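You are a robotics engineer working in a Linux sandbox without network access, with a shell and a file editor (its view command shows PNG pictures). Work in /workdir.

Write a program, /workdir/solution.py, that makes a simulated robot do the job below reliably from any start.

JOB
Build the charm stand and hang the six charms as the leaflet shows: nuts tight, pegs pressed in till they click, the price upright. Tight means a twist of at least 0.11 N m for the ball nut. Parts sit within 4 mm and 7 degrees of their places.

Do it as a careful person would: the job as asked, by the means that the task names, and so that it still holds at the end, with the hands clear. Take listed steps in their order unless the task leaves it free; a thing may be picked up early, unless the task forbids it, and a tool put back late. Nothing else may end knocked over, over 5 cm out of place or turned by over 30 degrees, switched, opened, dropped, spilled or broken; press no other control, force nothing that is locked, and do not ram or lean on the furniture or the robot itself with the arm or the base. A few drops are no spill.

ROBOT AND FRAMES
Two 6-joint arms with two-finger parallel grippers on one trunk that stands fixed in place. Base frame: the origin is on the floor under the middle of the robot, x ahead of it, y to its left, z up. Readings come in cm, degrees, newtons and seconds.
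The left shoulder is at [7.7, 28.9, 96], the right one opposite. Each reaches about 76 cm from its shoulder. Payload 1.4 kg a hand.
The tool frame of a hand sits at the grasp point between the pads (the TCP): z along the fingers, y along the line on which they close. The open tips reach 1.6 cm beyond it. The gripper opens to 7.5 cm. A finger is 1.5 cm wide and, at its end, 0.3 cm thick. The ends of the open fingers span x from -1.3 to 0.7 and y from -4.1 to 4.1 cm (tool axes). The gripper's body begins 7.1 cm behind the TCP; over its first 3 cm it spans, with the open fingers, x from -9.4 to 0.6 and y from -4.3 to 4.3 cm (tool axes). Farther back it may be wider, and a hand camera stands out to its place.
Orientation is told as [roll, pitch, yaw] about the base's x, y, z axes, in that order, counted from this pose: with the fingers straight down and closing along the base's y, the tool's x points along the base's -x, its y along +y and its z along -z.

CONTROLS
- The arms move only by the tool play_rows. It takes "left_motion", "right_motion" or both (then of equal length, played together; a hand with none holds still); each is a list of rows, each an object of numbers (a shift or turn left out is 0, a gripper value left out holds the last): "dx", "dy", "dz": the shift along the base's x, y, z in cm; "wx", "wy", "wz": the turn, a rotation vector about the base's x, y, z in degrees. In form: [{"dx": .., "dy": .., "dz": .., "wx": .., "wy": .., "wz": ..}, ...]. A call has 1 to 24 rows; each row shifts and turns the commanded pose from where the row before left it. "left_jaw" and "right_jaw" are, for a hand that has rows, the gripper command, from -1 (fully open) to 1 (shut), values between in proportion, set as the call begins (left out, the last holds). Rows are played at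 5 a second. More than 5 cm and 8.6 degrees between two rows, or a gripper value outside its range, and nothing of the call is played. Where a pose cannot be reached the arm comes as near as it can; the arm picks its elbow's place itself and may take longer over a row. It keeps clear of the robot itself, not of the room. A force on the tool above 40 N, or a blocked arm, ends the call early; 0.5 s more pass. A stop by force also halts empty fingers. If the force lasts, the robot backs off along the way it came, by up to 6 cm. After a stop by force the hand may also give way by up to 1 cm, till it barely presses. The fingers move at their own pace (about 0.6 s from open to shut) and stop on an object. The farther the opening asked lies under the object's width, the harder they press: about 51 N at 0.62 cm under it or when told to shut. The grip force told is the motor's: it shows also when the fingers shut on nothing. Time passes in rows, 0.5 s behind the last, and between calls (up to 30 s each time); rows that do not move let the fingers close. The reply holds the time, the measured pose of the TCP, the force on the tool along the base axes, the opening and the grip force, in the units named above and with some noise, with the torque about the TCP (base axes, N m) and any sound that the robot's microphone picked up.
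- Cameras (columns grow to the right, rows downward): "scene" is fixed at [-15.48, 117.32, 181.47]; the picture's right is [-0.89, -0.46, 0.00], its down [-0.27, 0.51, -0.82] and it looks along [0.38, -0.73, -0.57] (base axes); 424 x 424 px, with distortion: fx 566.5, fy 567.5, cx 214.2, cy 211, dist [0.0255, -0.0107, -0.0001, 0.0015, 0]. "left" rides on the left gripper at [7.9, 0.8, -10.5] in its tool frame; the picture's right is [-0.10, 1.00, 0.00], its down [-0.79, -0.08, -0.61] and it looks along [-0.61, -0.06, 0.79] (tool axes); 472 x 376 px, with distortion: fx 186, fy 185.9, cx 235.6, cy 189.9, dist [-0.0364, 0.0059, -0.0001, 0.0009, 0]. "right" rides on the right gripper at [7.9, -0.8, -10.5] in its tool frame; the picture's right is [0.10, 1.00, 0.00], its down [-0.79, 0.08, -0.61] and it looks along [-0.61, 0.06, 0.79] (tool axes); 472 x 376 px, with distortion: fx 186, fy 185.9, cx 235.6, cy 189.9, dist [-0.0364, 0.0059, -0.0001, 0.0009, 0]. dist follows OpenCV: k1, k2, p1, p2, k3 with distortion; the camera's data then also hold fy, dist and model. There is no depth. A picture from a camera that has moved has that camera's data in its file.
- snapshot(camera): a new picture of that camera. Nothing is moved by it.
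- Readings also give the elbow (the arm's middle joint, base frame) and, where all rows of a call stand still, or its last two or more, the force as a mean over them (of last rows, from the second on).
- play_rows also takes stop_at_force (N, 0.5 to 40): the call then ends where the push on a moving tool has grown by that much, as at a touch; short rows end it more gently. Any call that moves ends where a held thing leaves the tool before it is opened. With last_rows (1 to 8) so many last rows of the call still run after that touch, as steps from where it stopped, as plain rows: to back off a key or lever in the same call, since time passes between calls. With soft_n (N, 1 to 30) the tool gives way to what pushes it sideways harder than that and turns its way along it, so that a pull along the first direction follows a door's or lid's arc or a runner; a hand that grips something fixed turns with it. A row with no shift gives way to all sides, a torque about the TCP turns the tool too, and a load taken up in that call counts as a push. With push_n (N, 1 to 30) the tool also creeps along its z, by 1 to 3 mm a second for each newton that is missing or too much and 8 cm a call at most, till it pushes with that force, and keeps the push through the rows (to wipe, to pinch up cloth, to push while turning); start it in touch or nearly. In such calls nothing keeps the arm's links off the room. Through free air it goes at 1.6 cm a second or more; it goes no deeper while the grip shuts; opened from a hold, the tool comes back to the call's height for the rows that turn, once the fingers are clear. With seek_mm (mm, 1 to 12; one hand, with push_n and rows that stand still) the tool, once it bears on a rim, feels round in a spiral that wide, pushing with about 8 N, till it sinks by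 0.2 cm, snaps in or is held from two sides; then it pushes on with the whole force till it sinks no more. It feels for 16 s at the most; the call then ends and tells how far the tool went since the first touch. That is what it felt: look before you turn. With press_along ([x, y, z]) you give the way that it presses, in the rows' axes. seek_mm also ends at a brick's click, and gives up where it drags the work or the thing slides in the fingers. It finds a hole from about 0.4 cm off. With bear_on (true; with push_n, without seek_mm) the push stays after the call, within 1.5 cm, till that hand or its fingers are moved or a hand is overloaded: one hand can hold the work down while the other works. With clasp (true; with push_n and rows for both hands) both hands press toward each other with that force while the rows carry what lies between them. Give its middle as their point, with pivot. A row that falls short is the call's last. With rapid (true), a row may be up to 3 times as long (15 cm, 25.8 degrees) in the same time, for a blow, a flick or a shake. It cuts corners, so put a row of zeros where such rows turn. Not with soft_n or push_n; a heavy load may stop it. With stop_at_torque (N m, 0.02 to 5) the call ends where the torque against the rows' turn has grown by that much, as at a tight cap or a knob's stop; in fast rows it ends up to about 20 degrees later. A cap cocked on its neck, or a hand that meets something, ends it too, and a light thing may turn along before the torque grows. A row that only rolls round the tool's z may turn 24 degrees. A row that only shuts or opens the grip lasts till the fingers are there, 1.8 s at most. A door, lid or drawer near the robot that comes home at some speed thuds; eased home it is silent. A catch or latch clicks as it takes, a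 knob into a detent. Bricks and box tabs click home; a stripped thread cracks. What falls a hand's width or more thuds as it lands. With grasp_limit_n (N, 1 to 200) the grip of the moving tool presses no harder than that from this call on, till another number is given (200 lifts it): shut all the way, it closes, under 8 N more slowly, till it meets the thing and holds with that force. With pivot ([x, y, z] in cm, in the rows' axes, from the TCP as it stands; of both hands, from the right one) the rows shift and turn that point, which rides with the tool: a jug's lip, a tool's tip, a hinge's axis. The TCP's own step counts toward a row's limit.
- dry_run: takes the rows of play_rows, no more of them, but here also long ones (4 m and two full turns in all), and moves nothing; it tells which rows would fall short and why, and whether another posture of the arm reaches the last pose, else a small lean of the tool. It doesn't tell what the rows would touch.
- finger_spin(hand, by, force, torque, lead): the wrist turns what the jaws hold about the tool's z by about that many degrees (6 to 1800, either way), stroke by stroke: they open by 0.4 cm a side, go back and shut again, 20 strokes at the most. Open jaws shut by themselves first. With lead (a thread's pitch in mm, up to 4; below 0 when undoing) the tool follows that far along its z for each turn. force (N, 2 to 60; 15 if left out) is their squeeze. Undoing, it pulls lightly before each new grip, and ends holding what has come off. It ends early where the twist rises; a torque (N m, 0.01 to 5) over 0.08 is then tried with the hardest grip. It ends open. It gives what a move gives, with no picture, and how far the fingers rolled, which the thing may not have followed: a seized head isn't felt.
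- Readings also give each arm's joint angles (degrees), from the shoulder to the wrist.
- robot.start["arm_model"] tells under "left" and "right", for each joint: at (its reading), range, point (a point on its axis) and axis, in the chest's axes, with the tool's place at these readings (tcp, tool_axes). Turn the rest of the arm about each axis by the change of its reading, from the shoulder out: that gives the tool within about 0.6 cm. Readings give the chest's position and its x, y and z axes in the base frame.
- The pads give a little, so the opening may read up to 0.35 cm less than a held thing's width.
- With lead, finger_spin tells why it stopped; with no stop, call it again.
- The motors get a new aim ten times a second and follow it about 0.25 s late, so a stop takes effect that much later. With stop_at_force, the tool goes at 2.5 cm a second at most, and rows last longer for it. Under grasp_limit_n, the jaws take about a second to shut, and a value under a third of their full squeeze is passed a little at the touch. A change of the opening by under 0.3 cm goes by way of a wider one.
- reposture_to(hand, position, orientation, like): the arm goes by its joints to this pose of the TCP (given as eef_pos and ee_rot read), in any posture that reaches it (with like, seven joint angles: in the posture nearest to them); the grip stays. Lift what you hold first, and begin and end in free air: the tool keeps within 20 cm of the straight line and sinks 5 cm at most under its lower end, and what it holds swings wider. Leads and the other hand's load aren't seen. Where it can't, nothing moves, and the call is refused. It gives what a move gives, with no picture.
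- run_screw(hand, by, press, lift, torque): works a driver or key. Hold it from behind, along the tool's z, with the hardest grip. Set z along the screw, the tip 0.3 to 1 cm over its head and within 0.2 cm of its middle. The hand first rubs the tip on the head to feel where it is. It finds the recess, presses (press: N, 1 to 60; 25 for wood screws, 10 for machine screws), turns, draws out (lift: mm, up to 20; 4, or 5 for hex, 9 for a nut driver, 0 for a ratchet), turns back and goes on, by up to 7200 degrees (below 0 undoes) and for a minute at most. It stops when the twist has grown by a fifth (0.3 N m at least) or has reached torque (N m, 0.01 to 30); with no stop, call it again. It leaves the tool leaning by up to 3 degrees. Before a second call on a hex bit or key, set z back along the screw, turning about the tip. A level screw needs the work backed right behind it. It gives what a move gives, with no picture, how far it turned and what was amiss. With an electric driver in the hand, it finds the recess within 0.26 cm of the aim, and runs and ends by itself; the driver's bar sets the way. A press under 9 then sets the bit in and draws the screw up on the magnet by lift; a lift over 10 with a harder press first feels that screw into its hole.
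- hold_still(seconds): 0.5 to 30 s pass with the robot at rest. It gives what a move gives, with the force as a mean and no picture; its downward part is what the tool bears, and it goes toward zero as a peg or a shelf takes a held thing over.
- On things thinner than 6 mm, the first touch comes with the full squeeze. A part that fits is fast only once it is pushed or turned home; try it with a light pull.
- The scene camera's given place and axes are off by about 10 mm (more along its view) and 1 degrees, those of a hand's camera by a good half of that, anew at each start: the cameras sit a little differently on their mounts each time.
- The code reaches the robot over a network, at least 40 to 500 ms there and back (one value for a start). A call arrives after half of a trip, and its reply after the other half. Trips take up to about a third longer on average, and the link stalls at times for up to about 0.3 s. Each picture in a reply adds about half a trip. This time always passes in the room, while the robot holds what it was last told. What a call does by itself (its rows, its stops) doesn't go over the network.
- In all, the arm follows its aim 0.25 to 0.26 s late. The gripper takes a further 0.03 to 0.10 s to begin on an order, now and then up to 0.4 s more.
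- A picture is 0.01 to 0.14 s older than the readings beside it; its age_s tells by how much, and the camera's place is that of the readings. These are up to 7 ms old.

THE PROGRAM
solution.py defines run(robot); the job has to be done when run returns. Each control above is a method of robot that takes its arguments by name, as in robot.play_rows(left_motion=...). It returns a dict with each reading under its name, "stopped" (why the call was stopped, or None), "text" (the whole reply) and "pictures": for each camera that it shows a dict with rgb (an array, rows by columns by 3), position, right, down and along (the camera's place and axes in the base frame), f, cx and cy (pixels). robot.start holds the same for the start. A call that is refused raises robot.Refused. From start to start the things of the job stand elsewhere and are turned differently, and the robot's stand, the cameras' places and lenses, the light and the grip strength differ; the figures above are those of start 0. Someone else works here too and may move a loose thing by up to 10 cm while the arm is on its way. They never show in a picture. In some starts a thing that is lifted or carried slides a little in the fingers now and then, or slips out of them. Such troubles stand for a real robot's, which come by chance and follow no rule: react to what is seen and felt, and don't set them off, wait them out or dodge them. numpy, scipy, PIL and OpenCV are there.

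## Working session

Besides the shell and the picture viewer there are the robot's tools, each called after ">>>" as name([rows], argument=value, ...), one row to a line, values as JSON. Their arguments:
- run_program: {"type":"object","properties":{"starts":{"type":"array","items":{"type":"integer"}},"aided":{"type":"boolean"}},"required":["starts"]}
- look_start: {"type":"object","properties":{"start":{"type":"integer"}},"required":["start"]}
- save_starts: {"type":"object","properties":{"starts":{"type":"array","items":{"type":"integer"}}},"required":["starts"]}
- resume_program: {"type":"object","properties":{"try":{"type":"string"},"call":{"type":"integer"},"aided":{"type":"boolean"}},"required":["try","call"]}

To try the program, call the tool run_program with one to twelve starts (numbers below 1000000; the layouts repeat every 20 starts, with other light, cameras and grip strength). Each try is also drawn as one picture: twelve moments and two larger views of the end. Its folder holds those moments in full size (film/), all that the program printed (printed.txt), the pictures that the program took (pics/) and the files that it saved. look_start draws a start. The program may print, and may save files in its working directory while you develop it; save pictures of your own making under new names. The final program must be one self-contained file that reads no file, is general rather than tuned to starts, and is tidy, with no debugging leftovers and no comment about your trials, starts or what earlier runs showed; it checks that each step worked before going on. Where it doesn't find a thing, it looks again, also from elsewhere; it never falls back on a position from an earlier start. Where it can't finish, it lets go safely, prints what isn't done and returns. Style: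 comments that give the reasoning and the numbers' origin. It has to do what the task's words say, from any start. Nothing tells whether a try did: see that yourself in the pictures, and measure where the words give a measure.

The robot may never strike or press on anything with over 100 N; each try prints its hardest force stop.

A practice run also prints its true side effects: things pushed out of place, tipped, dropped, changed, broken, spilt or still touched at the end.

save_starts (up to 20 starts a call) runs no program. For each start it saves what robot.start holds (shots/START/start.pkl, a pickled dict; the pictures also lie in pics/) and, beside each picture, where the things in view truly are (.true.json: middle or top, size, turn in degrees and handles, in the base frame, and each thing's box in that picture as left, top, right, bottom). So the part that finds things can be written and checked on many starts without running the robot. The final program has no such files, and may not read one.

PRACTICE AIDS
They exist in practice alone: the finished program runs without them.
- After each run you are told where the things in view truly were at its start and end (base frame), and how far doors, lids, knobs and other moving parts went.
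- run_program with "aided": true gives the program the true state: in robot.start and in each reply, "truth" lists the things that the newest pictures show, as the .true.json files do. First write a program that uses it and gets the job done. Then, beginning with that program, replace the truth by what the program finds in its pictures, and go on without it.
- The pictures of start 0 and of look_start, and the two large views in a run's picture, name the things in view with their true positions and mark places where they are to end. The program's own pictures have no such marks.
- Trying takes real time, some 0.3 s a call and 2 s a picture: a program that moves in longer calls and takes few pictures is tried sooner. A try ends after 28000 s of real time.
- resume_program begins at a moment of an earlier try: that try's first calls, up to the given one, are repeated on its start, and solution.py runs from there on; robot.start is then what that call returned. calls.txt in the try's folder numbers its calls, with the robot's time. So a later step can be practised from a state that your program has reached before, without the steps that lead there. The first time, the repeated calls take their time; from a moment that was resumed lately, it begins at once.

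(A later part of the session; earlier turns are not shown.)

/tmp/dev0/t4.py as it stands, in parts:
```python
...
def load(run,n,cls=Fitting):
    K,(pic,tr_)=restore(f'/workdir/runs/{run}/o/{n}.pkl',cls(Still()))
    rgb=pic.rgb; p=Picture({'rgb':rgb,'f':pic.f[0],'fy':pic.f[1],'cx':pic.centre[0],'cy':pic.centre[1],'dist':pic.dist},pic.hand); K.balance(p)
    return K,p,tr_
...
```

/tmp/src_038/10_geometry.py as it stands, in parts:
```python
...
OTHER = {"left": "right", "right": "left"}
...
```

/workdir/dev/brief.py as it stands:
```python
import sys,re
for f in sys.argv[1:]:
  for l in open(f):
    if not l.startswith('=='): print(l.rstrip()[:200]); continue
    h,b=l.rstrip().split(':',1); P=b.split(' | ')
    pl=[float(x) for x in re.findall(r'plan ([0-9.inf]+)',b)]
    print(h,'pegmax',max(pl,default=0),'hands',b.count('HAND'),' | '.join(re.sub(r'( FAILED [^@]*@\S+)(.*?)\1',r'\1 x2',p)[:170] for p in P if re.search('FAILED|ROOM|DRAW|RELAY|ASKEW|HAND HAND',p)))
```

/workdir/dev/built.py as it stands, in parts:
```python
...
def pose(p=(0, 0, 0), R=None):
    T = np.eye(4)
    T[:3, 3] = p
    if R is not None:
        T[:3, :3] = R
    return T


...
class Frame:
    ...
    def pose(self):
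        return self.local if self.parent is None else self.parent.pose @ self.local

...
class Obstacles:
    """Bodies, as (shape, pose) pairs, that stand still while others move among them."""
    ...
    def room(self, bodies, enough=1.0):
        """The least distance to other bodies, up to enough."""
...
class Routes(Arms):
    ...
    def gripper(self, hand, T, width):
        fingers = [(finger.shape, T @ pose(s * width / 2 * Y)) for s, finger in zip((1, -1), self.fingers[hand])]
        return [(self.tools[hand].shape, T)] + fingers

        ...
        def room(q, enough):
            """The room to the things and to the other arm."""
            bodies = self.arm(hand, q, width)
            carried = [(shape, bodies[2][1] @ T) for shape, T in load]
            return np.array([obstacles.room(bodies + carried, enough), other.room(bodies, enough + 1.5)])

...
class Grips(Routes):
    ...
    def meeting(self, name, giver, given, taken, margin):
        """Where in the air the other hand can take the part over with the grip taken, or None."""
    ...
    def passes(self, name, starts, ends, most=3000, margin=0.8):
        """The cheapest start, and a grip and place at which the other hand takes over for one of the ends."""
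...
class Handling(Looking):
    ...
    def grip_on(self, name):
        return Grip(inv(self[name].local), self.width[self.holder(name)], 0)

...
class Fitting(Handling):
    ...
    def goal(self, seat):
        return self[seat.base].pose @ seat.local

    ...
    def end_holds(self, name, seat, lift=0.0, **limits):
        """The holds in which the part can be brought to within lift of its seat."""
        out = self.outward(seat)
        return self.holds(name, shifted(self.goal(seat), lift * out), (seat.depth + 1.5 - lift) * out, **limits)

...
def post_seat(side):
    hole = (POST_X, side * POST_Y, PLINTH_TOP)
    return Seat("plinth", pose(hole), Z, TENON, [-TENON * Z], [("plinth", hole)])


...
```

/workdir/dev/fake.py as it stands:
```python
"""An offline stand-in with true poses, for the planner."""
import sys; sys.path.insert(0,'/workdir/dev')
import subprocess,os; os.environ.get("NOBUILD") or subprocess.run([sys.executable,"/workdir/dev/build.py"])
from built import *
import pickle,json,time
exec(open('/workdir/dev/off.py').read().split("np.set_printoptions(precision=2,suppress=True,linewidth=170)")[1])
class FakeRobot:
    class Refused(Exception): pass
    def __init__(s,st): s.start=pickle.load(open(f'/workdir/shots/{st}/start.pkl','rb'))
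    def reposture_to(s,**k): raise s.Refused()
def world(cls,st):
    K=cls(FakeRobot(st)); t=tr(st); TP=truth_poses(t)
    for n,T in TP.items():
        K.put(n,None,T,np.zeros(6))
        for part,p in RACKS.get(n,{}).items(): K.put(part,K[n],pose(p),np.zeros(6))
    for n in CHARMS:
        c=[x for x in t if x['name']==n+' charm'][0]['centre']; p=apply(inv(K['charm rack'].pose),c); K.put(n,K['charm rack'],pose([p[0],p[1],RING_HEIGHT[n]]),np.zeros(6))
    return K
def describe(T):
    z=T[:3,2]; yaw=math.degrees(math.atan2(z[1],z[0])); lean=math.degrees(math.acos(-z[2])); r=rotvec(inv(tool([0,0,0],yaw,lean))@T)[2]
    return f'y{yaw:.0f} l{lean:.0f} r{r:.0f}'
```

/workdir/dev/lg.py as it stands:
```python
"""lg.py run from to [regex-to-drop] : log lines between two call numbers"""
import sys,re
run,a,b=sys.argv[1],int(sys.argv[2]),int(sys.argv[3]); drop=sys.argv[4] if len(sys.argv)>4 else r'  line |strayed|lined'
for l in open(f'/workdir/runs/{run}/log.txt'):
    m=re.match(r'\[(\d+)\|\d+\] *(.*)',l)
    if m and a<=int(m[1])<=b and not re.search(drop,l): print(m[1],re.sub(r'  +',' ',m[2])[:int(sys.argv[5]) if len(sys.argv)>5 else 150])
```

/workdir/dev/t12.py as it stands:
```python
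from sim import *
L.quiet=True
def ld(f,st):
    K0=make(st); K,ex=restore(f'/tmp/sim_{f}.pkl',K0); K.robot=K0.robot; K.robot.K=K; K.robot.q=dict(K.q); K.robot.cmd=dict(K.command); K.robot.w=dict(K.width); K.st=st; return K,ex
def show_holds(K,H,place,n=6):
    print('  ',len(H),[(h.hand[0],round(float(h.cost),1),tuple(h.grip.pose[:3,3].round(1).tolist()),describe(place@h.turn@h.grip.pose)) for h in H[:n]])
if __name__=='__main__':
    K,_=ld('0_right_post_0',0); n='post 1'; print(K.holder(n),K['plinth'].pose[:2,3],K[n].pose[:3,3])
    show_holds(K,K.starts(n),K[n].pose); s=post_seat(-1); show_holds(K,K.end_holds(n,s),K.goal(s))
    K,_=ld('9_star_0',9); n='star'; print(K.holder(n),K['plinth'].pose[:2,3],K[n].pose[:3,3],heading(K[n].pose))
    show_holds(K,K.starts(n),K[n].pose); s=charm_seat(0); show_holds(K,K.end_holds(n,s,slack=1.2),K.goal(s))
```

```bash
cd /workdir; rm -rf runs/038*/pics; python3 dev/brief.py /tmp/s1.txt | cut -c1-600; for d in runs/038_start*; do echo "== $d"; grep -E "FAILED|GAVE|CRASH|DRAWN|REFUSED" $d/log.txt | cut -c1-190 | head -14; done
```

```text
== 16 calls 417 looks 249 clock 1276 cpu 114 pegmax 4.7 hands 2 right nut on: l5.4 RELAY r1.1 ROOM 0.14 | header: l1.8 HAND FAILED no free way @crown>fetch>hand_over>hand_over>park>route>route
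== 12 calls 418 looks 254 clock 1267 cpu 127 pegmax 5.5 hands 3 DRAW: plinth [62. -0.] -3 (2.6) -> [60. -2.] 3 (-1.9) | DRAW: kit rack [51. 25.] -2 (2.7) -> [49. 22.] 10 (-3.0) | house: FAILED no way to hold it @hang>fetch>chain_of x2
== 18 calls 429 looks 251 clock 1272 cpu 121 pegmax 9.0 hands 3 DRAW: plinth [ 65. -11.] 0 (4.9) -> [64. -7.] -3 (0.9)
== 19 calls 421 looks 251 clock 1297 cpu 106 pegmax 4.9 hands 3 DRAW: plinth [61.  1.] -2 (3.0) -> [59. -1.] 7 (-3.1)
== 10 calls 419 looks 256 clock 1254 cpu 147 pegmax 5.7 hands 2 DRAW: plinth [ 60. -16.] -9 (3.6) -> [ 58. -15.] -15 (0.5) | left nut tight: FAILED no free way @tighten>tighten>steady>grab>grab>reach_in>travel>travel>route>route | right nut on: l1.1 RELAY r1.0 FAILED no free way @start_nut>fetch>pick>pick>reach_in>travel>travel>route>route x2 | right nut tight: FAILED no free way @tighten>tighten>travel>travel>route>route x2 | price: r0.8 FAILED no free way @slot_in>fetch>pick>pick>reach_in>travel>travel>route>route x2
== 0 calls 256 looks 154 clock 830 cpu 51 pegmax 4.2 hands 2 DRAW: plinth [65. -7.] 1 (2.2) -> [59. -5.] -2 (-3.2) | peg 1: hole 6 peg 1 tilt 0.8 plan 4.2 l2.6 FAILED out of reach @press_peg>travel>travel hole 1 peg 1 tilt 0.8 plan 0.0 | peg 2: hole 6 peg 0 tilt 0.8 plan 4.2 l2.6 FAILED out of reach @press_peg>travel>travel hole 3 peg 0 tilt 0.8 plan 0.0
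== 1 calls 397 looks 239 clock 1223 cpu 78 pegmax 4.2 hands 2 
== 2 calls 431 looks 251 clock 1314 cpu 67 pegmax 5.3 hands 3 DRAW: kit rack [50. 24.] -0 (0.2) -> [48. 23.] 6 (-3.0)
== 3 calls 419 looks 255 clock 1270 cpu 59 pegmax 5.5 hands 2 DRAW: plinth [63.  1.] 9 (1.3) -> [61.  1.] 15 (-3.2) | DRAW: kit rack [51. 28.] 7 (0.4) -> [48. 27.] 10 (-3.0)
== 6 calls 408 looks 248 clock 1270 cpu 93 pegmax 4.2 hands 4 rail: r1.3 HAND FAILED no free way @bridge>fetch>hand_over>hand_over>reach_in>travel>travel>route>route HAND | star: r0.3 ROOM -1.35 | flower: r0.3 ROOM -0.24
== 7 calls 402 looks 251 clock 1250 cpu 65 pegmax 4.2 hands 2 DRAW: plinth [59. -3.] -9 (0.7) -> [58. -4.] -3 (-3.1) | butterfly: r0.3 FAILED no free way @hang>fetch>pick>pick>reach_in>travel>travel>route>route r0.3
== 8 calls 408 looks 247 clock 1255 cpu 71 pegmax 4.1 hands 2 DRAW: plinth [57. -1.] -11 (1.0) -> [55. -2.] -5 (-2.7)
== 13 calls 417 looks 243 clock 1274 cpu 86 pegmax 4.3 hands 3 
== 14 calls 381 looks 229 clock 1141 cpu 135 pegmax 4.2 hands 1 left nut on: l1.2 FAILED no free way @start_nut>fetch>pick>pick>reach_in>travel>travel>park>route>route l1.2 | right nut on: l1.2 RELAY r1.1 | peg 6: hole 5 peg 2 tilt 0.8 plan 4.2 l2.6 FAILED no free way @press_peg>fetch>pick>pick>reach_in>travel>travel>route>route x2 | star: r0.3 FAILED no free way @hang>hover>bring>travel>travel>park>route>route x2 | flower: r0.8 FAILED no free way @hang>hover>bring>travel>travel>park>route>route x2 | cloud: r0.3 FAILED no free way @hang>hover>bring>travel>travel>park>route>route x2 | butterfly
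== 17 calls 418 looks 239 clock 1221 cpu 59 pegmax 4.1 hands 2 
== 5 calls 409 looks 247 clock 1240 cpu 74 pegmax 4.2 hands 2 DRAW: plinth [ 57. -11.] 8 (0.8) -> [55. -9.] 2 (-3.1)
== 15 calls 220 looks 133 clock 716 cpu 41 pegmax 0 hands 2 DRAW: plinth [ 66. -15.] 4 (9.4) -> [ 64. -15.] -2 (6.3) | DRAW: kit rack [52. 10.] 6 (0.8) -> [49.  9.] 12 (-3.2) | DRAW: plinth [ 64. -15.] -2 (6.3) -> [ 64. -13.] -2 (5.6)
== 4 calls 299 looks 226 clock 950 cpu 130 pegmax 4.9 hands 0 DRAW: plinth [ 44. -39.] -52 (6.6) -> [ 43. -36.] -64 (0.6) | rail: r1.7 FAILED no free way @bridge>hover>bring>travel>travel>route>route x2 | right nut tight: FAILED out of reach @tighten>tighten>sweep x2 | peg 1: hole 6 peg 5 tilt 0.8 plan 4.9 FAILED no way to hold it @press_peg>fetch>chain_of x2 | peg 2: hole 6 peg 5 tilt 0.8 plan 4.9 FAILED no way to hold it @press_peg>fetch>chain_of x2 | peg 3: hole 6 peg 5 tilt 0.8 plan 4.9 FAILED no way to hold it @press_peg>fetch>chain_of x2 | peg 4: hole 6 peg 5 tilt 0.8 plan 4.9 FAILED no 
== runs/038_start60
[62|104] DRAWN plinth [65.23 -6.91] 0.56 [59.23 -5.91] -2.44 [59.71 -5.76] -1.35 [(59.7, -5.5, 74.9, -91.0, 0)]
[71|132] FAILED install ('post 1',) no way to hold it install>fetch>chain_of
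[80|144] FAILED install ('post 1',) no way to hold it install>fetch>chain_of
[87|150] FAILED install ('post 1',) no way to hold it install>fetch>chain_of
[94|158] FAILED install ('post 1',) no way to hold it install>fetch>chain_of
[101|166] FAILED install ('post 1',) no way to hold it install>fetch>chain_of
[108|173] GAVE UP right post Failed('no way to hold it')
== runs/038_start61
[546|672] FAILED press_peg (3,) it doesn't go in press_peg>enter
[720|852] FAILED press_peg (3,) it doesn't go in press_peg>enter
[904|1043] FAILED press_peg (3,) it doesn't go in press_peg>enter
[1085|1232] FAILED press_peg (3,) it doesn't go in press_peg>enter
[1286|1440] FAILED press_peg (3,) it doesn't go in press_peg>enter
[1296|1457] GAVE UP peg 3 Failed("it doesn't go in")
[1301|1471] GAVE UP peg 4 KeyError('peg 2')
[1301|1471] GAVE UP peg 5 KeyError('peg 2')
== runs/038_start62
[169|306] DRAWN kit rack [49.62 24.3 ] -0.09 [47.92 22.56] 5.91 [48.75 22.79] 5.64 []
[514|889] FAILED hang ('star',) the fingers missed it hang>fetch>hand_over>clasp
== runs/038_start63
[59|87] DRAWN plinth [63.66  1.62] 9.9 [60.66  0.62] 15.9 [61.72  0.87] 18.78 [(61.4, 0.7, 74.9, -72.0, 0)]
[226|341] FAILED bridge ('rail',) it doesn't go in bridge>enter
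[489|918] FAILED start_nut ('nut 1',) the fingers missed it start_nut>fetch>pick>clasp
[508|948] FAILED start_nut ('nut 1',) the fingers missed it start_nut>fetch>pick>clasp
[527|977] FAILED start_nut ('nut 1',) the fingers missed it start_nut>fetch>pick>clasp
[546|1007] FAILED start_nut ('nut 1',) the fingers missed it start_nut>fetch>pick>clasp
[565|1036] FAILED start_nut ('nut 1',) the fingers missed it start_nut>fetch>pick>clasp
[575|1049] GAVE UP right nut on Failed('the fingers missed it')
[575|1049] FAILED tighten ('nut 1',) out of reach tighten>sweep
[582|1053] FAILED tighten ('nut 1',) out of reach tighten>sweep
[589|1059] FAILED tighten ('nut 1',) out of reach tighten>sweep
[597|1068] FAILED tighten ('nut 1',) out of reach tighten>sweep
[604|1073] FAILED tighten ('nut 1',) out of reach tighten>sweep
[611|1078] GAVE UP right nut tight Failed('out of reach')
== runs/038_start66
[366|489] FAILED press_peg (1,) it doesn't go in press_peg>enter
[556|697] FAILED press_peg (1,) it doesn't go in press_peg>enter
[757|913] FAILED press_peg (1,) it doesn't go in press_peg>enter
[938|1111] FAILED press_peg (1,) it doesn't go in press_peg>enter
[1131|1322] FAILED press_peg (1,) it doesn't go in press_peg>enter
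[1141|1340] GAVE UP peg 1 Failed("it doesn't go in")
[1146|1356] GAVE UP peg 2 KeyError('peg 3')
[1146|1356] GAVE UP peg 3 KeyError('peg 3')
== runs/038_start67
[60|91] DRAWN plinth [59.47 -3.55] -8.49 [57.47 -3.55] -2.49 [57.81 -3.55] -0.35 [(57.7, -2.9, 74.9, -90.0, 0)]
[75|120] FAILED install ('post 1',) out of reach install>enter>move>straight
[86|138] FAILED install ('post 1',) no way to hold it install>fetch>chain_of
[93|143] FAILED install ('post 1',) no way to hold it install>fetch>chain_of
[100|149] FAILED install ('post 1',) no way to hold it install>fetch>chain_of
[107|156] FAILED install ('post 1',) no way to hold it install>fetch>chain_of
[114|162] GAVE UP right post Failed('no way to hold it')
== runs/038_start69
[73|112] DRAWN plinth [61.3   3.03] -1.18 [59.3  -2.97] 4.82 [60.01 -2.07] 7.11 [(59.9, -2.1, 74.9, -83.0, 0)]
[90|159] FAILED install ('post 1',) the fingers missed it install>fetch>hand_over>clasp
[100|175] FAILED install ('post 1',) no way to hold it install>fetch>chain_of
[115|205] FAILED install ('post 1',) the fingers missed it install>fetch>hand_over>clasp
[125|222] FAILED install ('post 1',) no way to hold it install>fetch>chain_of
[132|226] FAILED install ('post 1',) no way to hold it install>fetch>chain_of
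[139|232] GAVE UP right post Failed('no way to hold it')
== runs/038_start71
[205|306] FAILED bridge ('rail',) it doesn't go in bridge>enter
[487|902] FAILED start_nut ('nut 1',) the fingers missed it start_nut>fetch>pick>clasp
[504|927] FAILED start_nut ('nut 1',) the fingers missed it start_nut>fetch>pick>clasp
[521|954] FAILED start_nut ('nut 1',) the fingers missed it start_nut>fetch>pick>clasp
[538|980] FAILED start_nut ('nut 1',) the fingers missed it start_nut>fetch>pick>clasp
[555|1006] FAILED start_nut ('nut 1',) the fingers missed it start_nut>fetch>pick>clasp
[564|1017] GAVE UP right nut on Failed('the fingers missed it')
[564|1017] FAILED tighten ('nut 1',) out of reach tighten>sweep
[571|1021] FAILED tighten ('nut 1',) out of reach tighten>sweep
[578|1026] FAILED tighten ('nut 1',) out of reach tighten>sweep
[586|1034] FAILED tighten ('nut 1',) out of reach tighten>sweep
[593|1038] FAILED tighten ('nut 1',) out of reach tighten>sweep
[600|1043] GAVE UP right nut tight Failed('out of reach')
[617|1067] DRAWN kit rack [58.7 26.6] -0.68 [55.71 23.64] 20.32 [55.96 23.29] 19.12 []
== runs/038_start72
[59|79] DRAWN plinth [62.01 -0.41] -1.91 [60.01 -2.41] 4.09 [60.54 -1.83] 5.39 [(60.5, -1.9, 74.9, -85.0, 0)]
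[77|127] FAILED install ('post 1',) the fingers missed it install>fetch>hand_over>clasp
[95|162] FAILED install ('post 1',) the fingers missed it install>fetch>hand_over>clasp
[113|197] FAILED install ('post 1',) the fingers missed it install>fetch>hand_over>clasp
[123|212] FAILED install ('post 1',) no way to hold it install>fetch>chain_of
[138|237] FAILED install ('post 1',) the fingers missed it install>fetch>hand_over>clasp
[148|252] GAVE UP right post Failed('the fingers missed it')
== runs/038_start73
[21|34] FAILED install ('post 0',) stopped in row 12 (left hand): the held thing left the tool; the commanded pose is now the measured one install>hover>bring>travel>glide>play
[147|223] FAILED bridge ('rail',) it hasn't stayed bridge>sink>let_go
[162|250] FAILED bridge ('rail',) the rail is lost find
[175|270] FAILED bridge ('rail',) the rail is lost find
[188|290] FAILED bridge ('rail',) the rail is lost find
[201|309] FAILED bridge ('rail',) the rail is lost find
[210|318] GAVE UP rail Failed('the rail is lost')
== runs/038_start76
[110|192] DRAWN plinth [59.68 -0.27] -0.63 [60.68 -2.27] 8.37 [60.38 -2.13] 7.75 [(60.1, -2.2, 74.9, -83.0, 0)]
[428|976] FAILED start_nut ('nut 1',) no way to hold it start_nut>fetch>chain_of
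[438|997] FAILED start_nut ('nut 1',) no way to hold it start_nut>fetch>chain_of
[445|1004] FAILED start_nut ('nut 1',) no way to hold it start_nut>fetch>chain_of
[452|1012] FAILED start_nut ('nut 1',) no way to hold it start_nut>fetch>chain_of
[459|1020] FAILED start_nut ('nut 1',) no way to hold it start_nut>fetch>chain_of
[467|1033] GAVE UP right nut on Failed('no way to hold it')
[472|1049] GAVE UP right nut tight KeyError('nut 1')
[513|1125] FAILED press_peg (1,) the fingers missed it press_peg>fetch>pick>clasp
[530|1159] FAILED press_peg (1,) the fingers missed it press_peg>fetch>pick>clasp
[545|1189] FAILED press_peg (1,) the fingers missed it press_peg>fetch>pick>clasp
[813|1555] FAILED press_peg (2,) it doesn't go in press_peg>enter
[1026|1836] FAILED press_peg (2,) out of reach press_peg>enter>probe>settle>move>straight
[1306|2206] FAILED press_peg (2,) it doesn't go in press_peg>enter
== runs/038_start79
[87|135] DRAWN plinth [61.35  1.67] -1.1 [58.35 -0.33] 7.9 [59.02  0.38] 10.38 [(58.9, -0.1, 74.9, -80.0, 0)]
[135|228] FAILED bridge ('rail',) it has been moved bridge>fetch>pick>reach_in>check
[277|443] FAILED bridge ('rail',) it doesn't go in bridge>enter
[286|456] FAILED bridge ('rail',) no free way bridge>hover>bring>travel>route
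[293|466] FAILED bridge ('rail',) no free way bridge>hover>bring>travel>route
[300|480] FAILED bridge ('rail',) no free way bridge>hover>bring>travel>route
[307|494] GAVE UP rail NoWay('no free way')
```

```bash
cd /workdir && python3 dev/lg.py 038_start60 62 82 "  line |strayed|lined" 170; echo; python3 dev/lg.py 038_start67 60 87 "strayed" 170; echo;  python3 dev/lg.py 038_start69 73 126 "  line |strayed|lined" 170; cat dev/t4.py dev/ov.py
```

```text
62 LOOK 25 right charmrack:0.59/66
62 DRAWN plinth [65.23 -6.91] 0.56 [59.23 -5.91] -2.44 [59.71 -5.76] -1.35 [(59.7, -5.5, 74.9, -91.0, 0)]
62 DONE draw 54 s cpu 14
62 CHECKPOINT draw call 62
62 STEP right post
62 PLAN post 1 left [-0.12 0. 7.17] [ 0.94 0. -0.34] Grip
62 lenient route 0.06
65 LOOK 26 left 
65 CHECK post 1 153 0.99
67 LOOK 27 left 
67 CHECK post 1 95 0.99
68 at grip [-0.05 0.02 0.07] [0.11 0.06 0. ]
69 clasp post 1 left 1.7 of 1.8
71 LOOK 28 left post1:0.94/97
71 PICKED post 1 97 0.94 3.35
71 FAILED install ('post 1',) no way to hold it install>fetch>chain_of
76 LOOK 29 left post1:0.99/104
77 LOOK 30 right charmrack:0.52/65
79 LOOK 31 left header:0.56/16 post1:0.92/96 pegrack:0.59/39
80 LOOK 32 right price:0.55/11 post1:1.00/17 peg2:0.53/15 charmrack:0.55/66
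80 FAILED install ('post 1',) no way to hold it install>fetch>chain_of

60 LOOK 25 right peg5:0.53/17 star:0.50/14
60 DRAWN plinth [59.47 -3.55] -8.49 [57.47 -3.55] -2.49 [57.81 -3.55] -0.35 [(57.7, -2.9, 74.9, -90.0, 0)]
60 DONE draw 46 s cpu 15
60 CHECKPOINT draw call 60
60 STEP right post
60 PLAN post 1 left [ 0.06 0. 11.56] [-0.98 0. -0.17] NoneType
63 surprise plinth 14.72 19.62 6.9
63 LOOK 26 left 
63 CHECK post 1 125 1.0
65 LOOK 27 left 
65 CHECK post 1 128 1.0
66 at grip [-0.12 -0.11 -0.02] [ 0.17 -0.47 -0.36]
67 clasp post 1 left 1.69 of 1.8
69 LOOK 28 left post1:0.99/115
69 PICKED post 1 115 0.99 3.1
73 LOOK 29 left post1:0.93/113
75 surprise post 1 6.6 14.34 7.29
75 LOOK 30 right plinth:0.57/93 post1:0.87/68
75 FAILED install ('post 1',) out of reach install>enter>move>straight
80 surprise post 1 15.92 24.37 14.08
80 LOOK 31 left post1:1.00/114
81 surprise post 1 4.91 14.44 8.29
81 LOOK 32 right plinth:0.60/97 post1:0.86/69
85 surprise post 1 19.9 28.45 13.99
85 LOOK 33 left peg0:0.59/17 peg3:0.50/16 post1:0.98/130 star:0.33/6
86 LOOK 34 right peg1:0.44/16 star:0.50/12
86 FAILED install ('post 1',) no way to hold it install>fetch>chain_of

73 LOOK 31 right peg0:0.43/14 peg1:0.50/12 peg2:0.57/14 peg4:0.43/14 charmrack:0.54/76 house:0.57/7
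73 DRAWN plinth [61.3 3.03] -1.18 [59.3 -2.97] 4.82 [60.01 -2.07] 7.11 [(59.9, -2.1, 74.9, -83.0, 0)]
73 DONE draw 49 s cpu 18
73 CHECKPOINT draw call 73
73 STEP right post
73 PLAN post 1 left [-0.12 0. 7.17] [ 0.94 0. -0.34] Grip
73 lenient route 0.06
76 LOOK 32 left 
76 CHECK post 1 148 0.97
78 LOOK 33 left plinth:0.46/13
78 CHECK post 1 107 0.95
79 at grip [-0.03 0.08 -0.03] [-0.02 -0.05 -0.05]
80 clasp post 1 left 1.7 of 1.8
82 LOOK 34 left post1:0.99/95
82 PICKED post 1 95 0.99 3.53
82 PLAN post 1 left [-0.18 0.02 7.17] [ 0.95 0.01 -0.32] Grip
84 LOOK 35 left post1:0.97/63 tree:0.55/11
86 LOOK 36 right price:0.00/12 post1:1.00/118
86 CHECK post 1 118 1.0
88 LOOK 37 right price:0.00/13 post1:0.99/84
88 CHECK post 1 84 0.99
89 at grip [0.04 0.23 0.01] [-0.22 0.07 0.37]
90 clasp post 1 right 3.3 of 1.8
90 FAILED install ('post 1',) the fingers missed it install>fetch>hand_over>clasp
95 LOOK 38 left post1:0.98/95 flower:0.57/21 tree:0.42/12
96 LOOK 39 right price:0.00/12 post1:1.00/115
99 LOOK 40 left post1:0.98/105 peg0:0.44/18 peg1:0.53/17 peg3:0.47/15 peg4:0.47/15 star:0.33/6
100 LOOK 41 right post1:1.00/8 peg0:0.47/15 peg1:0.42/12 peg2:0.50/14 peg3:0.38/13 peg4:0.29/14 charmrack:0.55/77 house:0.57/7
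100 FAILED install ('post 1',) no way to hold it install>fetch>chain_of
104 LOOK 42 left post1:0.98/106 pegrack:0.59/27 peg0:0.44/18 peg1:0.53/17 peg2:0.56/16 peg4:0.53/15 peg5:0.57/14 flower:0.43/7
105 LOOK 43 right post1:1.00/8 peg0:0.40/15 peg1:0.50/12 peg2:0.57/14 peg3:0.46/13 peg4:0.50/14 charmrack:0.51/77 house:0.57/7
106 LOOK 44 left post1:0.97/107 peg0:0.53/17 peg1:0.53/17 peg3:0.40/15 peg4:0.53/15 peg5:0.57/14 flower:0.57/7
107 LOOK 45 right price:0.55/11 post1:1.00/8 peg0:0.40/15 peg2:0.57/14 peg3:0.54/13 peg4:0.36/14 charmrack:0.47/77 flower:0.50/8 house:0.57/7
107 PLAN post 1 left [-0.19 0.02 7.2 ] [ 0.95 0.01 -0.31] Grip
109 LOOK 46 left post1:0.99/83 cloud:0.57/7
111 LOOK 47 right price:0.00/10 post1:0.99/109
111 CHECK post 1 109 0.99
113 LOOK 48 right price:0.00/11 post1:0.99/79
113 CHECK post 1 79 0.99
114 at grip [-0.03 0.08 0. ] [-0.03 0.05 0.24]
115 clasp post 1 right 3.3 of 1.8
115 FAILED install ('post 1',) the fingers missed it install>fetch>hand_over>clasp
120 LOOK 49 left post1:0.98/104 cloud:0.57/7
121 surprise post 1 18.01 24.06 3.14
121 LOOK 50 right price:0.00/7 post1:0.99/116
124 surprise post 1 18.54 23.96 2.36
124 LOOK 51 left post1:0.98/107 peg0:0.56/18 peg2:0.50/16 peg3:0.53/15 peg4:0.47/15 peg5:0.57/14 flower:0.57/7
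125 LOOK 52 right post1:1.00/6 peg0:0.33/15 peg2:0.50/14 peg3:0.50/14 peg4:0.36/14 peg5:0.50/14 charmrack:0.44/77 house:0.57/7
125 FAILED install ('post 1',) no way to hold it install>fetch>chain_of
from fake import *
L.quiet=True
def load(run,n,cls=Fitting):
    K,(pic,tr_)=restore(f'/workdir/runs/{run}/o/{n}.pkl',cls(Still()))
    rgb=pic.rgb; p=Picture({'rgb':rgb,'f':pic.f[0],'fy':pic.f[1],'cx':pic.centre[0],'cy':pic.centre[1],'dist':pic.dist},pic.hand); K.balance(p)
    return K,p,tr_
if __name__=='__main__':
    run=sys.argv[1]; ns=list(map(int,sys.argv[2:]))
    K0,p0,_=load(run,ns[0]); h=p0.hand
    for n in ns:
        K,p,t=load(run,n)
        A=copy.deepcopy(K0); A.read(h,K.q[h],K.width[h]); A.cov*=0.0; A.cov+=1e-8*np.eye(len(A.cov))
        A.surprise=lambda th:np.zeros((6,6))
        A.doubt(A.joints[h],[.5,.5,.5,2,2,2])
        for th in A.things.values():
            if th.under(A.tools[h]): A.doubt(th,[.2,.2,.2,2,2,2])
        o=A.joints[h].offset.copy(); A.fit(p,list(A.things.values())); A.fit(p,list(A.things.values()))
        print(n,'doff',A.joints[h].offset-o,'cmd-read',K.command[h]-K.q[h],'q',K.q[h].round(),'agree',round(A['plinth'].agreement,2),[x['centre'] for x in t if 'plinth' in x['name']])
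"""ov.py run cols scale n[:x0,y0,x1,y1] ... -> v/a.png"""
import sys,cv2,numpy as np,glob
run,cols,sc=sys.argv[1],int(sys.argv[2]),float(sys.argv[3]); ims=[]; crop=None
for a in sys.argv[4:]:
    n,*c=a.split(':'); r=run
    if '/' in n: r,n=n.split('/')
    im=cv2.imread(f'/workdir/runs/{r}/o/{n}.jpg')
    if c: crop=list(map(int,c[0].split(','))) if c[0] else None
    if crop: im=im[crop[1]:crop[3],crop[0]:crop[2]]
    im=cv2.resize(im,None,fx=sc,fy=sc,interpolation=cv2.INTER_AREA if sc<1 else cv2.INTER_CUBIC); cv2.putText(im,n,(4,16),0,.55,(0,255,255),2); ims.append(im)
H=max(i.shape[0] for i in ims); W=max(i.shape[1] for i in ims); ims=[np.pad(i,((0,H-i.shape[0]),(0,W-i.shape[1]),(0,0))) for i in ims]
ims+=[0*ims[0]]*(-len(ims)%cols); cv2.imwrite('/workdir/v/a.png',np.vstack([np.hstack(ims[i:i+cols]) for i in range(0,len(ims),cols)]))
```

```bash
cd /workdir && python3 dev/ov.py 038_start69 2 0.7 35 36 37 38; cd dev; cat > t14.py <<'E'
from t4 import *
from t12 import show_holds
for run,n in (('038_start60',28),('038_start69',35)):
    K,p,t=load(run,n,Job); name='post 1'; s=post_seat(-1)
    g=K.grip_on(name); print(run,'held',g.pose[:3,3],g.pose[:3,2],g.pose[:3,0],g.width)
    E=K.end_holds(name,s); print([(h.hand[0],round(float(h.cost),1),round(float(h.grip.pose[2,3]),1),describe(K.goal(s)@h.turn@h.grip.pose)) for h in E[:30]])
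    st=[Hold(0,'left',g,np.eye(4),None)]
    for m in (0.8,0.5,0.35,0.2):
        r=K.passes(name,st,E,margin=m); print(m,r and (r[1].pose[:3,3],r[1].pose[:3,2],r[1].pose[:3,0]))
E
python3 t14.py
```

```text
038_start60 held [-0.04 -0.    7.19] [ 0.94  0.   -0.34] [-0.34 -0.   -0.94] 1.7
[('r', 0.1, 6.3, 'y-1 l60 r-0'), ('r', 0.1, 6.3, 'y-1 l60 r-0'), ('r', 0.2, 7.2, 'y-1 l60 r-0'), ('r', 0.2, 7.2, 'y-1 l60 r-0'), ('r', 0.2, 7.2, 'y-1 l70 r-0'), ('r', 0.2, 7.2, 'y-1 l70 r-0'), ('r', 0.4, 5.9, 'y-1 l60 r-0'), ('r', 0.4, 5.9, 'y-1 l60 r-0'), ('r', 0.5, 7.0, 'y-1 l60 r-0'), ('r', 0.5, 7.0, 'y-1 l60 r-0'), ('r', 0.6, 11.6, 'y-1 l80 r-0'), ('r', 0.6, 11.6, 'y-1 l70 r-0'), ('r', 0.6, 11.6, 'y-1 l60 r-0'), ('r', 0.6, 11.6, 'y-1 l50 r-0'), ('r', 0.6, 11.7, 'y-1 l40 r-0'), ('r', 0.6, 11.7, 'y-1 l40 r-0'), ('r', 0.6, 11.6, 'y-1 l50 r-0'), ('r', 0.6, 11.6, 'y-1 l60 r-0'), ('r', 0.6, 11.6, 'y-1 l70 r-0'), ('r', 0.6, 11.6, 'y-1 l80 r-0'), ('r', 0.6, 7.8, 'y-1 l70 r-0'), ('r', 0.6, 7.9, 'y-1 l60 r-0'), ('r', 0.6, 8.0, 'y-1 l50 r-0'), ('r', 0.6, 8.0, 'y-1 l50 r-0'), ('r', 0.6, 7.9, 'y-1 l60 r-0'), ('r', 0.6, 7.8, 'y-1 l70 r-0'), ('r', 0.9, 11.7, 'y-1 l30 r-0'), ('r', 0.9, 11.7, 'y-1 l30 r-0'), ('r', 0.9, 6.9, 'y-1 l70 r-0'), ('r', 0.9, 6.9, 'y-1 l70 r-0')]
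0.8 None
0.5 None
0.35 None
0.2 (array([ 0.17, -0.  ,  7.2 ]), array([-0.87,  0.  , -0.5 ]), array([ 0.5 , -0.  , -0.87]))
038_start69 held [-0.18  0.02  7.17] [ 0.95  0.01 -0.32] [-0.32 -0.   -0.95] 1.7
[('r', 0.1, 6.3, 'y7 l60 r-0'), ('r', 0.1, 6.3, 'y7 l60 r-0'), ('r', 0.2, 7.2, 'y7 l70 r-0'), ('r', 0.2, 7.2, 'y7 l60 r-0'), ('r', 0.2, 7.2, 'y7 l60 r-0'), ('r', 0.2, 7.2, 'y7 l70 r-0'), ('r', 0.4, 5.9, 'y7 l60 r-0'), ('r', 0.4, 5.9, 'y7 l60 r-0'), ('r', 0.5, 7.0, 'y7 l60 r-0'), ('r', 0.5, 7.0, 'y7 l60 r-0'), ('r', 0.6, 11.6, 'y7 l80 r-0'), ('r', 0.6, 11.6, 'y7 l70 r-0'), ('r', 0.6, 11.6, 'y7 l60 r-0'), ('r', 0.6, 11.6, 'y7 l50 r-0'), ('r', 0.6, 11.6, 'y7 l50 r-0'), ('r', 0.6, 11.6, 'y7 l60 r-0'), ('r', 0.6, 11.6, 'y7 l70 r-0'), ('r', 0.6, 11.6, 'y7 l80 r-0'), ('r', 0.6, 7.8, 'y7 l70 r-0'), ('r', 0.6, 7.9, 'y7 l60 r-0'), ('r', 0.6, 8.0, 'y7 l50 r-0'), ('r', 0.6, 8.0, 'y7 l50 r-0'), ('r', 0.6, 7.9, 'y7 l60 r-0'), ('r', 0.6, 7.8, 'y7 l70 r-0'), ('r', 0.7, 11.6, 'y7 l90 r-0'), ('r', 0.7, 11.6, 'y7 l90 r0'), ('r', 1.0, 11.7, 'y7 l40 r-0'), ('r', 1.0, 11.7, 'y7 l40 r-0'), ('r', 1.0, 12.0, 'y7 l80 r-0'), ('r', 1.0, 12.2, 'y7 l70 r-0')]
0.8 None
0.5 None
0.35 (array([ 0.69, -0.  ,  7.91]), array([-0.87,  0.  , -0.5 ]), array([ 0.5 , -0.  , -0.87]))
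0.2 (array([ 0.17, -0.  ,  7.2 ]), array([-0.87,  0.  , -0.5 ]), array([ 0.5 , -0.  , -0.87]))
```

View /workdir/v/a.png

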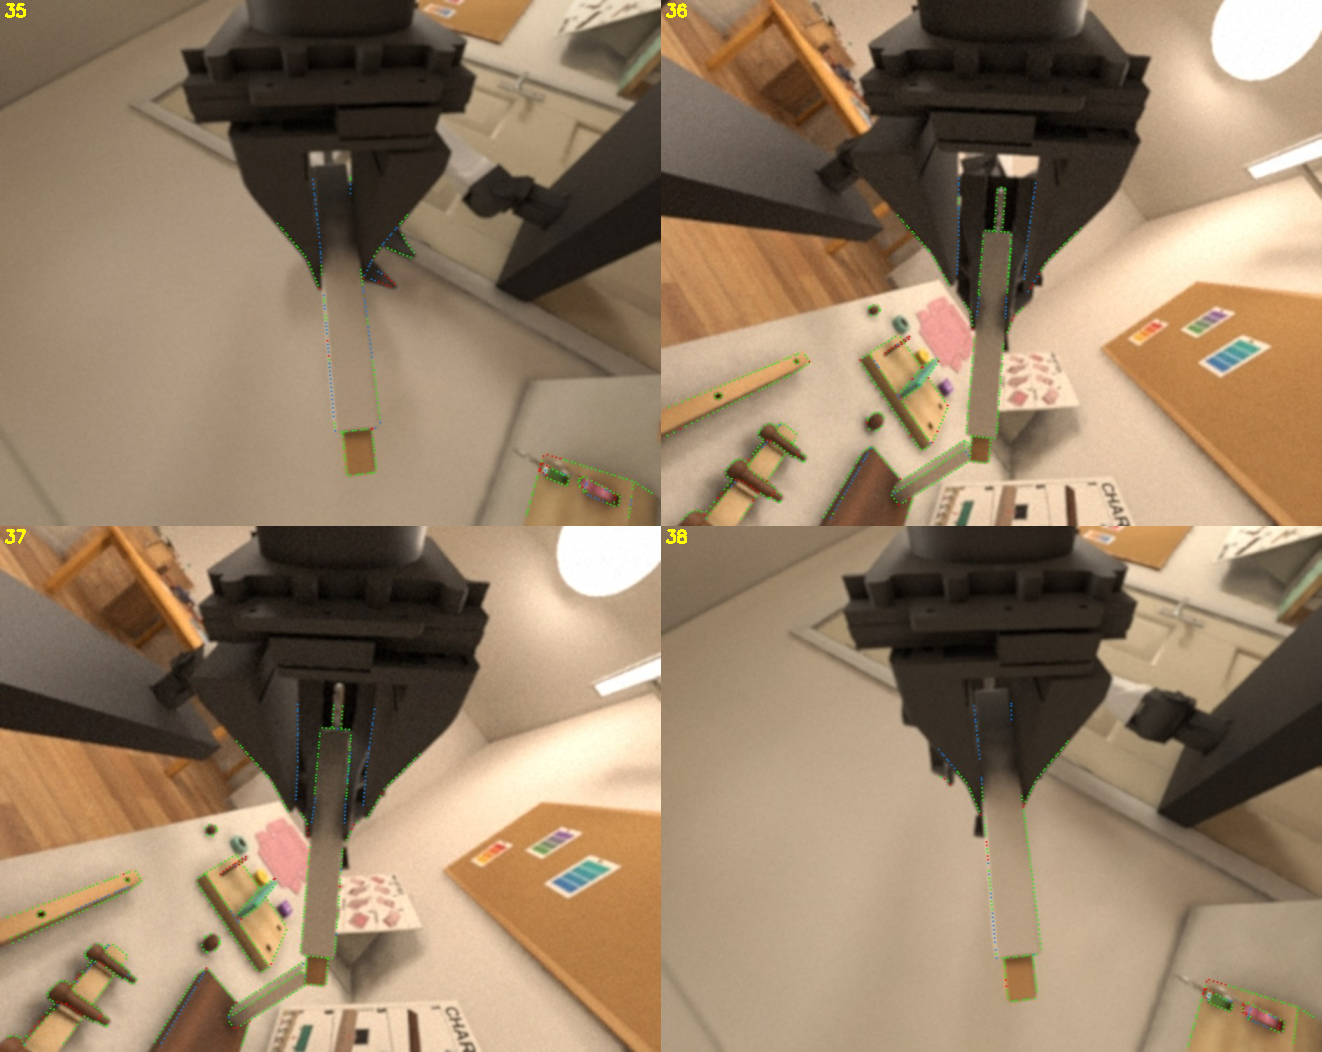

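```bash
cd /workdir/dev; cat > t14.py <<'E'
from t4 import *
K,p,t=load('038_start60',28,Job); name='post 1'; s=post_seat(-1)
g=K.grip_on(name); E=K.end_holds(name,s); part=Obstacles([(K[name].shape,np.eye(4))])
seen=set()
for e in E:
    key=(round(e.grip.pose[2,3],1),round(e.grip.pose[2,2],1))
    if key in seen: continue
    seen.add(key); out=[]
    for turn in SYMMETRY['post']:
        tk=e.grip._replace(pose=turn@e.grip.pose); r=[]
        for hand,still,other in (('left',g,tk),('right',tk,g)):
            H=Obstacles(K.gripper(hand,still.pose,still.width))
            steps=[K.gripper(OTHER[hand],other.pose@pose(-b*Z),min(other.width+GAP,OPEN)) for b in (0,1.5,4)]
            r+=[round(min(H.room(x,3) for x in steps),1),round(min(part.room(x) for x in steps),1)]
        r.append(round(H.room(K.gripper('left',g.pose,g.width),3),1))
        out.append(tuple(map(float,r))+(K.meeting(name,'left',g,tk,0.8) is not None,))
    print(key,out)
E
python3 t14.py | sed 's/np.float64//g' | head -40; sed -n 1,160p ../src/10_geometry.py
```

```text
((6.3), (-0.5)) [(-1.4, 1.0, -1.3, 0.9, -0.9, False), (-1.1, 1.0, -0.7, 0.9, -0.1, False), (0.4, 1.0, 0.1, 0.9, -0.1, False), (-1.1, 1.0, -0.7, 0.9, -0.1, False)]
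((7.2), (-0.5)) [(-2.0, 1.0, -2.1, 0.9, -1.0, False), (-0.8, 1.0, -1.0, 0.9, -0.5, False), (0.3, 1.0, 0.2, 0.9, -0.3, False), (-0.8, 1.0, -1.0, 0.9, -0.5, False)]
((7.2), (-0.3)) [(-1.2, 1.0, -1.1, 0.9, -0.1, False), (-0.9, 1.0, -1.0, 0.9, -0.6, False), (0.3, 1.0, 0.2, 0.9, -0.3, False), (-0.9, 1.0, -1.0, 0.9, -0.6, False)]
((5.9), (-0.5)) [(-1.2, 1.0, -0.8, 0.9, -0.5, False), (-1.2, 1.0, -0.7, 0.9, -0.3, False), (0.5, 1.0, 0.2, 0.9, -0.1, False), (-1.2, 1.0, -0.7, 0.9, -0.3, False)]
((7.0), (-0.5)) [(-1.7, 1.0, -1.7, 0.9, -0.7, False), (-0.9, 1.0, -0.7, 0.9, -0.9, False), (0.4, 1.0, 0.3, 0.9, -0.1, False), (-0.9, 1.0, -0.7, 0.9, -0.9, False)]
((11.6), (-0.2)) [(-2.3, 1.0, -1.8, 0.9, -1.0, False), (-0.8, 1.0, -0.8, 0.9, -0.6, False), (-0.1, 1.0, 0.5, 0.9, -0.3, False), (-0.8, 1.0, -0.8, 0.9, -0.6, False)]
((11.6), (-0.3)) [(-1.8, 1.0, -1.8, 0.9, -1.6, False), (-0.8, 1.0, -0.8, 0.9, -0.6, False), (-0.1, 1.0, 0.6, 0.9, -0.2, False), (-0.8, 1.0, -0.8, 0.9, -0.6, False)]
((11.6), (-0.5)) [(-1.1, 1.0, -1.2, 0.9, -1.2, False), (-0.8, 1.0, -1.2, 0.9, -1.2, False), (-0.2, 1.0, 0.6, 0.9, -0.3, False), (-0.8, 1.0, -1.2, 0.9, -1.2, False)]
((11.6), (-0.6)) [(-1.3, 1.0, -1.0, 0.9, -1.0, False), (-0.8, 1.0, -1.2, 0.9, -0.9, False), (-0.1, 1.0, 0.3, 0.9, -0.3, False), (-0.8, 1.0, -1.2, 0.9, -0.9, False)]
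((11.7), (-0.8)) [(-1.9, 1.0, -1.0, 0.9, -0.5, False), (-0.7, 1.0, -1.2, 0.9, -1.1, False), (-0.5, 1.0, -0.6, 0.9, -0.0, False), (-0.7, 1.0, -1.2, 0.9, -1.1, False)]
((7.8), (-0.3)) [(-0.7, 1.0, -0.9, 0.9, -0.9, False), (-0.8, 1.0, -1.1, 0.9, -1.1, False), (0.4, 1.0, 0.3, 0.9, -0.3, False), (-0.8, 1.0, -1.1, 0.9, -1.1, False)]
((7.9), (-0.5)) [(-2.5, 1.0, -2.4, 0.9, -0.8, False), (-0.8, 1.0, -0.7, 0.9, -1.2, False), (0.4, 1.0, 0.3, 0.9, -0.3, False), (-0.8, 1.0, -0.7, 0.9, -1.2, False)]
((8.0), (-0.6)) [(-1.3, 1.0, -1.8, 0.9, -1.1, False), (-1.2, 1.0, -1.1, 0.9, -1.0, False), (-0.7, 1.0, -0.7, 0.9, -0.1, False), (-1.2, 1.0, -1.1, 0.9, -1.0, False)]
((11.7), (-0.9)) [(-0.6, 1.0, -0.9, 0.9, -0.1, False), (-0.9, 1.0, -0.7, 0.9, -1.0, False), (-1.2, 1.0, -2.2, 0.9, -0.8, False), (-0.9, 1.0, -0.7, 0.9, -1.0, False)]
((6.9), (-0.3)) [(-0.9, 1.0, -0.8, 0.9, -0.6, False), (-1.0, 1.0, -0.5, 0.9, -0.3, False), (0.4, 1.0, 0.3, 0.9, -0.1, False), (-1.0, 1.0, -0.5, 0.9, -0.3, False)]
((12.0), (-0.2)) [(-2.5, 1.0, -1.2, 0.9, -1.2, False), (-0.7, 1.0, -0.9, 0.9, -0.9, False), (-0.0, 1.0, 0.7, 0.9, -0.2, False), (-0.7, 1.0, -0.9, 0.9, -0.9, False)]
((12.2), (-0.3)) [(-1.5, 1.0, -1.5, 0.9, -1.5, False), (-0.8, 1.0, -0.8, 0.9, -0.7, False), (-0.1, 1.0, 0.7, 0.9, -0.2, False), (-0.8, 1.0, -0.8, 0.9, -0.7, False)]
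((12.3), (-0.5)) [(-1.1, 1.0, -1.1, 0.9, -0.5, False), (-0.6, 1.0, -0.7, 0.9, -0.7, False), (-0.1, 1.0, 0.7, 0.9, -0.1, False), (-0.6, 1.0, -0.7, 0.9, -0.7, False)]
((12.4), (-0.6)) [(-1.4, 1.0, -0.9, 0.9, -0.7, False), (-0.8, 1.0, -0.9, 0.9, -0.8, False), (-0.1, 1.0, 0.7, 0.9, -0.1, False), (-1.0, 1.0, -0.9, 0.9, -0.8, False)]
((12.5), (-0.8)) [(-1.9, 1.0, -1.0, 0.9, -0.1, False), (-1.0, 1.0, -1.0, 0.9, -1.0, False), (-0.0, 1.0, -0.1, 0.9, -0.0, False), (-1.0, 1.0, -1.0, 0.9, -1.0, False)]
((12.6), (-0.9)) [(-0.6, 1.0, -0.5, 0.9, -0.9, False), (-1.2, 1.0, -0.4, 0.9, -0.8, False), (-1.1, 1.0, -2.4, 0.9, -0.1, False), (-1.2, 1.0, -0.4, 0.9, -0.8, False)]
((11.6), (0.0)) [(-1.1, 1.0, -1.6, 0.9, -1.6, False), (-0.6, 1.0, -0.8, 0.9, -0.8, False), (-0.2, 1.0, 0.5, 0.9, -0.3, False), (-0.6, 1.0, -0.8, 0.9, -0.8, False)]
((6.3), (-0.3)) [(-1.0, 1.0, -1.1, 0.9, -0.6, False), (-1.2, 1.0, -0.7, 0.9, -0.2, False), (0.4, 1.0, 0.1, 0.9, -0.1, False), (-1.2, 1.0, -0.7, 0.9, -0.2, False)]
((11.9), (0.0)) [(-1.2, 1.0, -1.9, 0.9, -1.9, False), (-0.8, 1.0, -0.4, 0.9, -0.4, False), (-0.0, 1.0, 0.7, 0.9, -0.2, False), (-0.8, 1.0, -0.4, 0.9, -0.4, False)]
import contextlib
import itertools
import math
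import re
from collections import namedtuple

import cv2
import numpy as np
from scipy.optimize import linear_sum_assignment
from scipy.sparse.csgraph import dijkstra
from scipy.spatial import ConvexHull
from scipy.spatial.transform import Rotation

cv2.setNumThreads(1)

# ---------------------------------------------------------------- geometry
# Lengths are cm and angles degrees. A pose is a 4 x 4 matrix.

X, Y, Z = np.eye(3)
DOWN = np.diag([-1.0, 1.0, -1.0])  # the tool's axes at roll = pitch = yaw = 0
HANDS = ("left", "right")
SIDE = {"left": 1, "right": -1}
OTHER = {"left": "right", "right": "left"}
TABLE = 74.0  # height of the table top, triangulated with the hand cameras


def norm(v):
    return float(np.linalg.norm(v))


def unit(v):
    v = np.asarray(v, float)
    return v / np.maximum(np.linalg.norm(v, axis=-1, keepdims=True), 1e-12)


def rot(v):
    """The turn that a rotation vector stands for."""
    return cv2.Rodrigues(np.radians(np.asarray(v, float)))[0]


def rotvec(R):
    return Rotation.from_matrix(R[:3, :3]).as_rotvec(degrees=True)


def pose(p=(0, 0, 0), R=None):
    T = np.eye(4)
    T[:3, 3] = p
    if R is not None:
        T[:3, :3] = R
    return T


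def inv(T):
    return pose(-T[:3, :3].T @ T[:3, 3], T[:3, :3].T)


def apply(T, P):
    return np.asarray(P, float) @ T[:3, :3].T + T[:3, 3]


def shifted(T, d):
    return pose(T[:3, 3] + d, T[:3, :3])


def turned(T, w, about):
    """T turned by the rotation vector w round a point."""
    R = rot(w)
    return pose(R @ (T[:3, 3] - about) + about, R @ T[:3, :3])


def between(A, B, s):
    """The pose at the share s of the straight way from A to B."""
    w = rotvec(B[:3, :3] @ A[:3, :3].T)
    return pose(A[:3, 3] + s * (B[:3, 3] - A[:3, 3]), rot(s * w) @ A[:3, :3])


def gap(A, B):
    """Distance and angle between two poses."""
    return norm(A[:3, 3] - B[:3, 3]), norm(rotvec(A[:3, :3] @ B[:3, :3].T))


def heading(T):
    return math.degrees(math.atan2(T[1, 0] - T[0, 1], T[0, 0] + T[1, 1]))


def wrap(angle, period=360.0):
    return (angle + period / 2) % period - period / 2


def flat(x, y, yaw, z=TABLE):
    return pose([x, y, z], rot([0, 0, yaw]))


def tool(p, yaw=0.0, lean=0.0, roll=0.0):
    """A tool pose whose fingers lean from straight down towards the heading yaw."""
    return pose(p, rot([0, 0, yaw]) @ rot([0, -lean, 0]) @ DOWN @ rot([0, 0, roll]))


# ---------------------------------------------------------------- kinematics
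# Link lengths and ranges are those of robot.start["arm_model"]. Its third joint
# is a dummy and is left out, so a posture has six angles.

UPPER, FORE, BEND = 26.4, 25.224, 13.76  # the elbow is straight at a reading of BEND
WRIST, HAND, CRANK = 7.4, 16.63, 4.4     # the TCP lies CRANK beside the roll axis
# The ranges that are used: the shoulder leans back only so far that the elbow stays over
# the robot's own stand, and the elbow stays short of straight.
JOINT_MIN = np.array([-85.0, -35, BEND + 8, -86, 6, -116])
JOINT_MAX = np.array([85.0, 116, 165, 86, 174, 116])


def arm_base(hand):
    return np.array([6.0, 30.0 * SIDE[hand], 96.0])


def posture(hand, T):
    """Joint angles for a tool pose, or for each of an array of them. Beyond reach the elbow is straight."""
    s = SIDE[hand]
    x, y, z, p = (np.moveaxis(T[..., :3, i], -1, 0) for i in range(4))
    w = ((p - HAND * z - CRANK * x).T - arm_base(hand)).T
    az = np.arctan2(w[1], w[0])
    ca, sa = np.cos(az), np.sin(az)
    lean = np.arctan2(z[0] * ca + z[1] * sa, -z[2])
    side = np.arcsin(np.clip(z[1] * ca - z[0] * sa, -1, 1))
    r = np.hypot(w[0], w[1]) - 2.0 - WRIST * np.sin(lean)
    h = w[2] + WRIST * np.cos(lean)
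    elbow = np.arccos(np.clip((r * r + h * h - UPPER ** 2 - FORE ** 2) / (2 * UPPER * FORE), -1, 1))
    shoulder = np.arctan2(r, h) - np.arctan2(FORE * np.sin(elbow), UPPER + FORE * np.cos(elbow))
    axis5 = np.array([np.cos(lean) * ca, np.cos(lean) * sa, np.sin(lean)])
    roll = np.arctan2((y * axis5).sum(0), -(x * axis5).sum(0))
    q = np.degrees(np.stack([-s * az, shoulder, elbow, -lean - shoulder - elbow, s * side, -s * roll], -1))
    return q + [0, 0, BEND, 180 - BEND, 90, 0]


def leeway(q):
    """How far a posture, or each of many, is from the nearest end of a joint's range."""
    return np.minimum(q - JOINT_MIN, JOINT_MAX - q).min(-1)


def chain(hand, q):
    """The tool's pose at a posture, and a point and the direction of each joint's axis."""
    s = SIDE[hand]
    lean = 180 - q[1] - q[2] - q[3]
    a, b = math.radians(q[1]), math.radians(q[1] + q[2] - BEND)
    swing = rot([0, 0, -s * q[0]])
    out, across = swing[:, 0], swing[:, 1]
    leaned = swing @ rot([0, -lean, 0])
    R = leaned @ rot([s * (q[4] - 90), 0, 0]) @ DOWN @ rot([0, 0, -s * q[5]])
    shoulder = arm_base(hand) + 2.0 * out
    elbow = shoulder + UPPER * (math.sin(a) * out + math.cos(a) * Z)
    wrist = elbow + FORE * (math.sin(b) * out + math.cos(b) * Z)
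    cross = wrist - WRIST * leaned[:, 2]
    T = pose(cross + HAND * R[:, 2] + CRANK * R[:, 0], R)
    points = np.array([arm_base(hand), shoulder, elbow, wrist, cross, cross])
    return T, points, np.array([-s * Z, across, across, across, s * leaned[:, 0], -s * R[:, 2]])


def jacobian(hand, q):
    """Shift (cm) and turn (degrees) of the tool, in base axes, per degree of each joint."""
    T, points, axes = chain(hand, q)
    return np.vstack([np.radians(np.cross(axes, T[:3, 3] - points)).T, axes.T])
```

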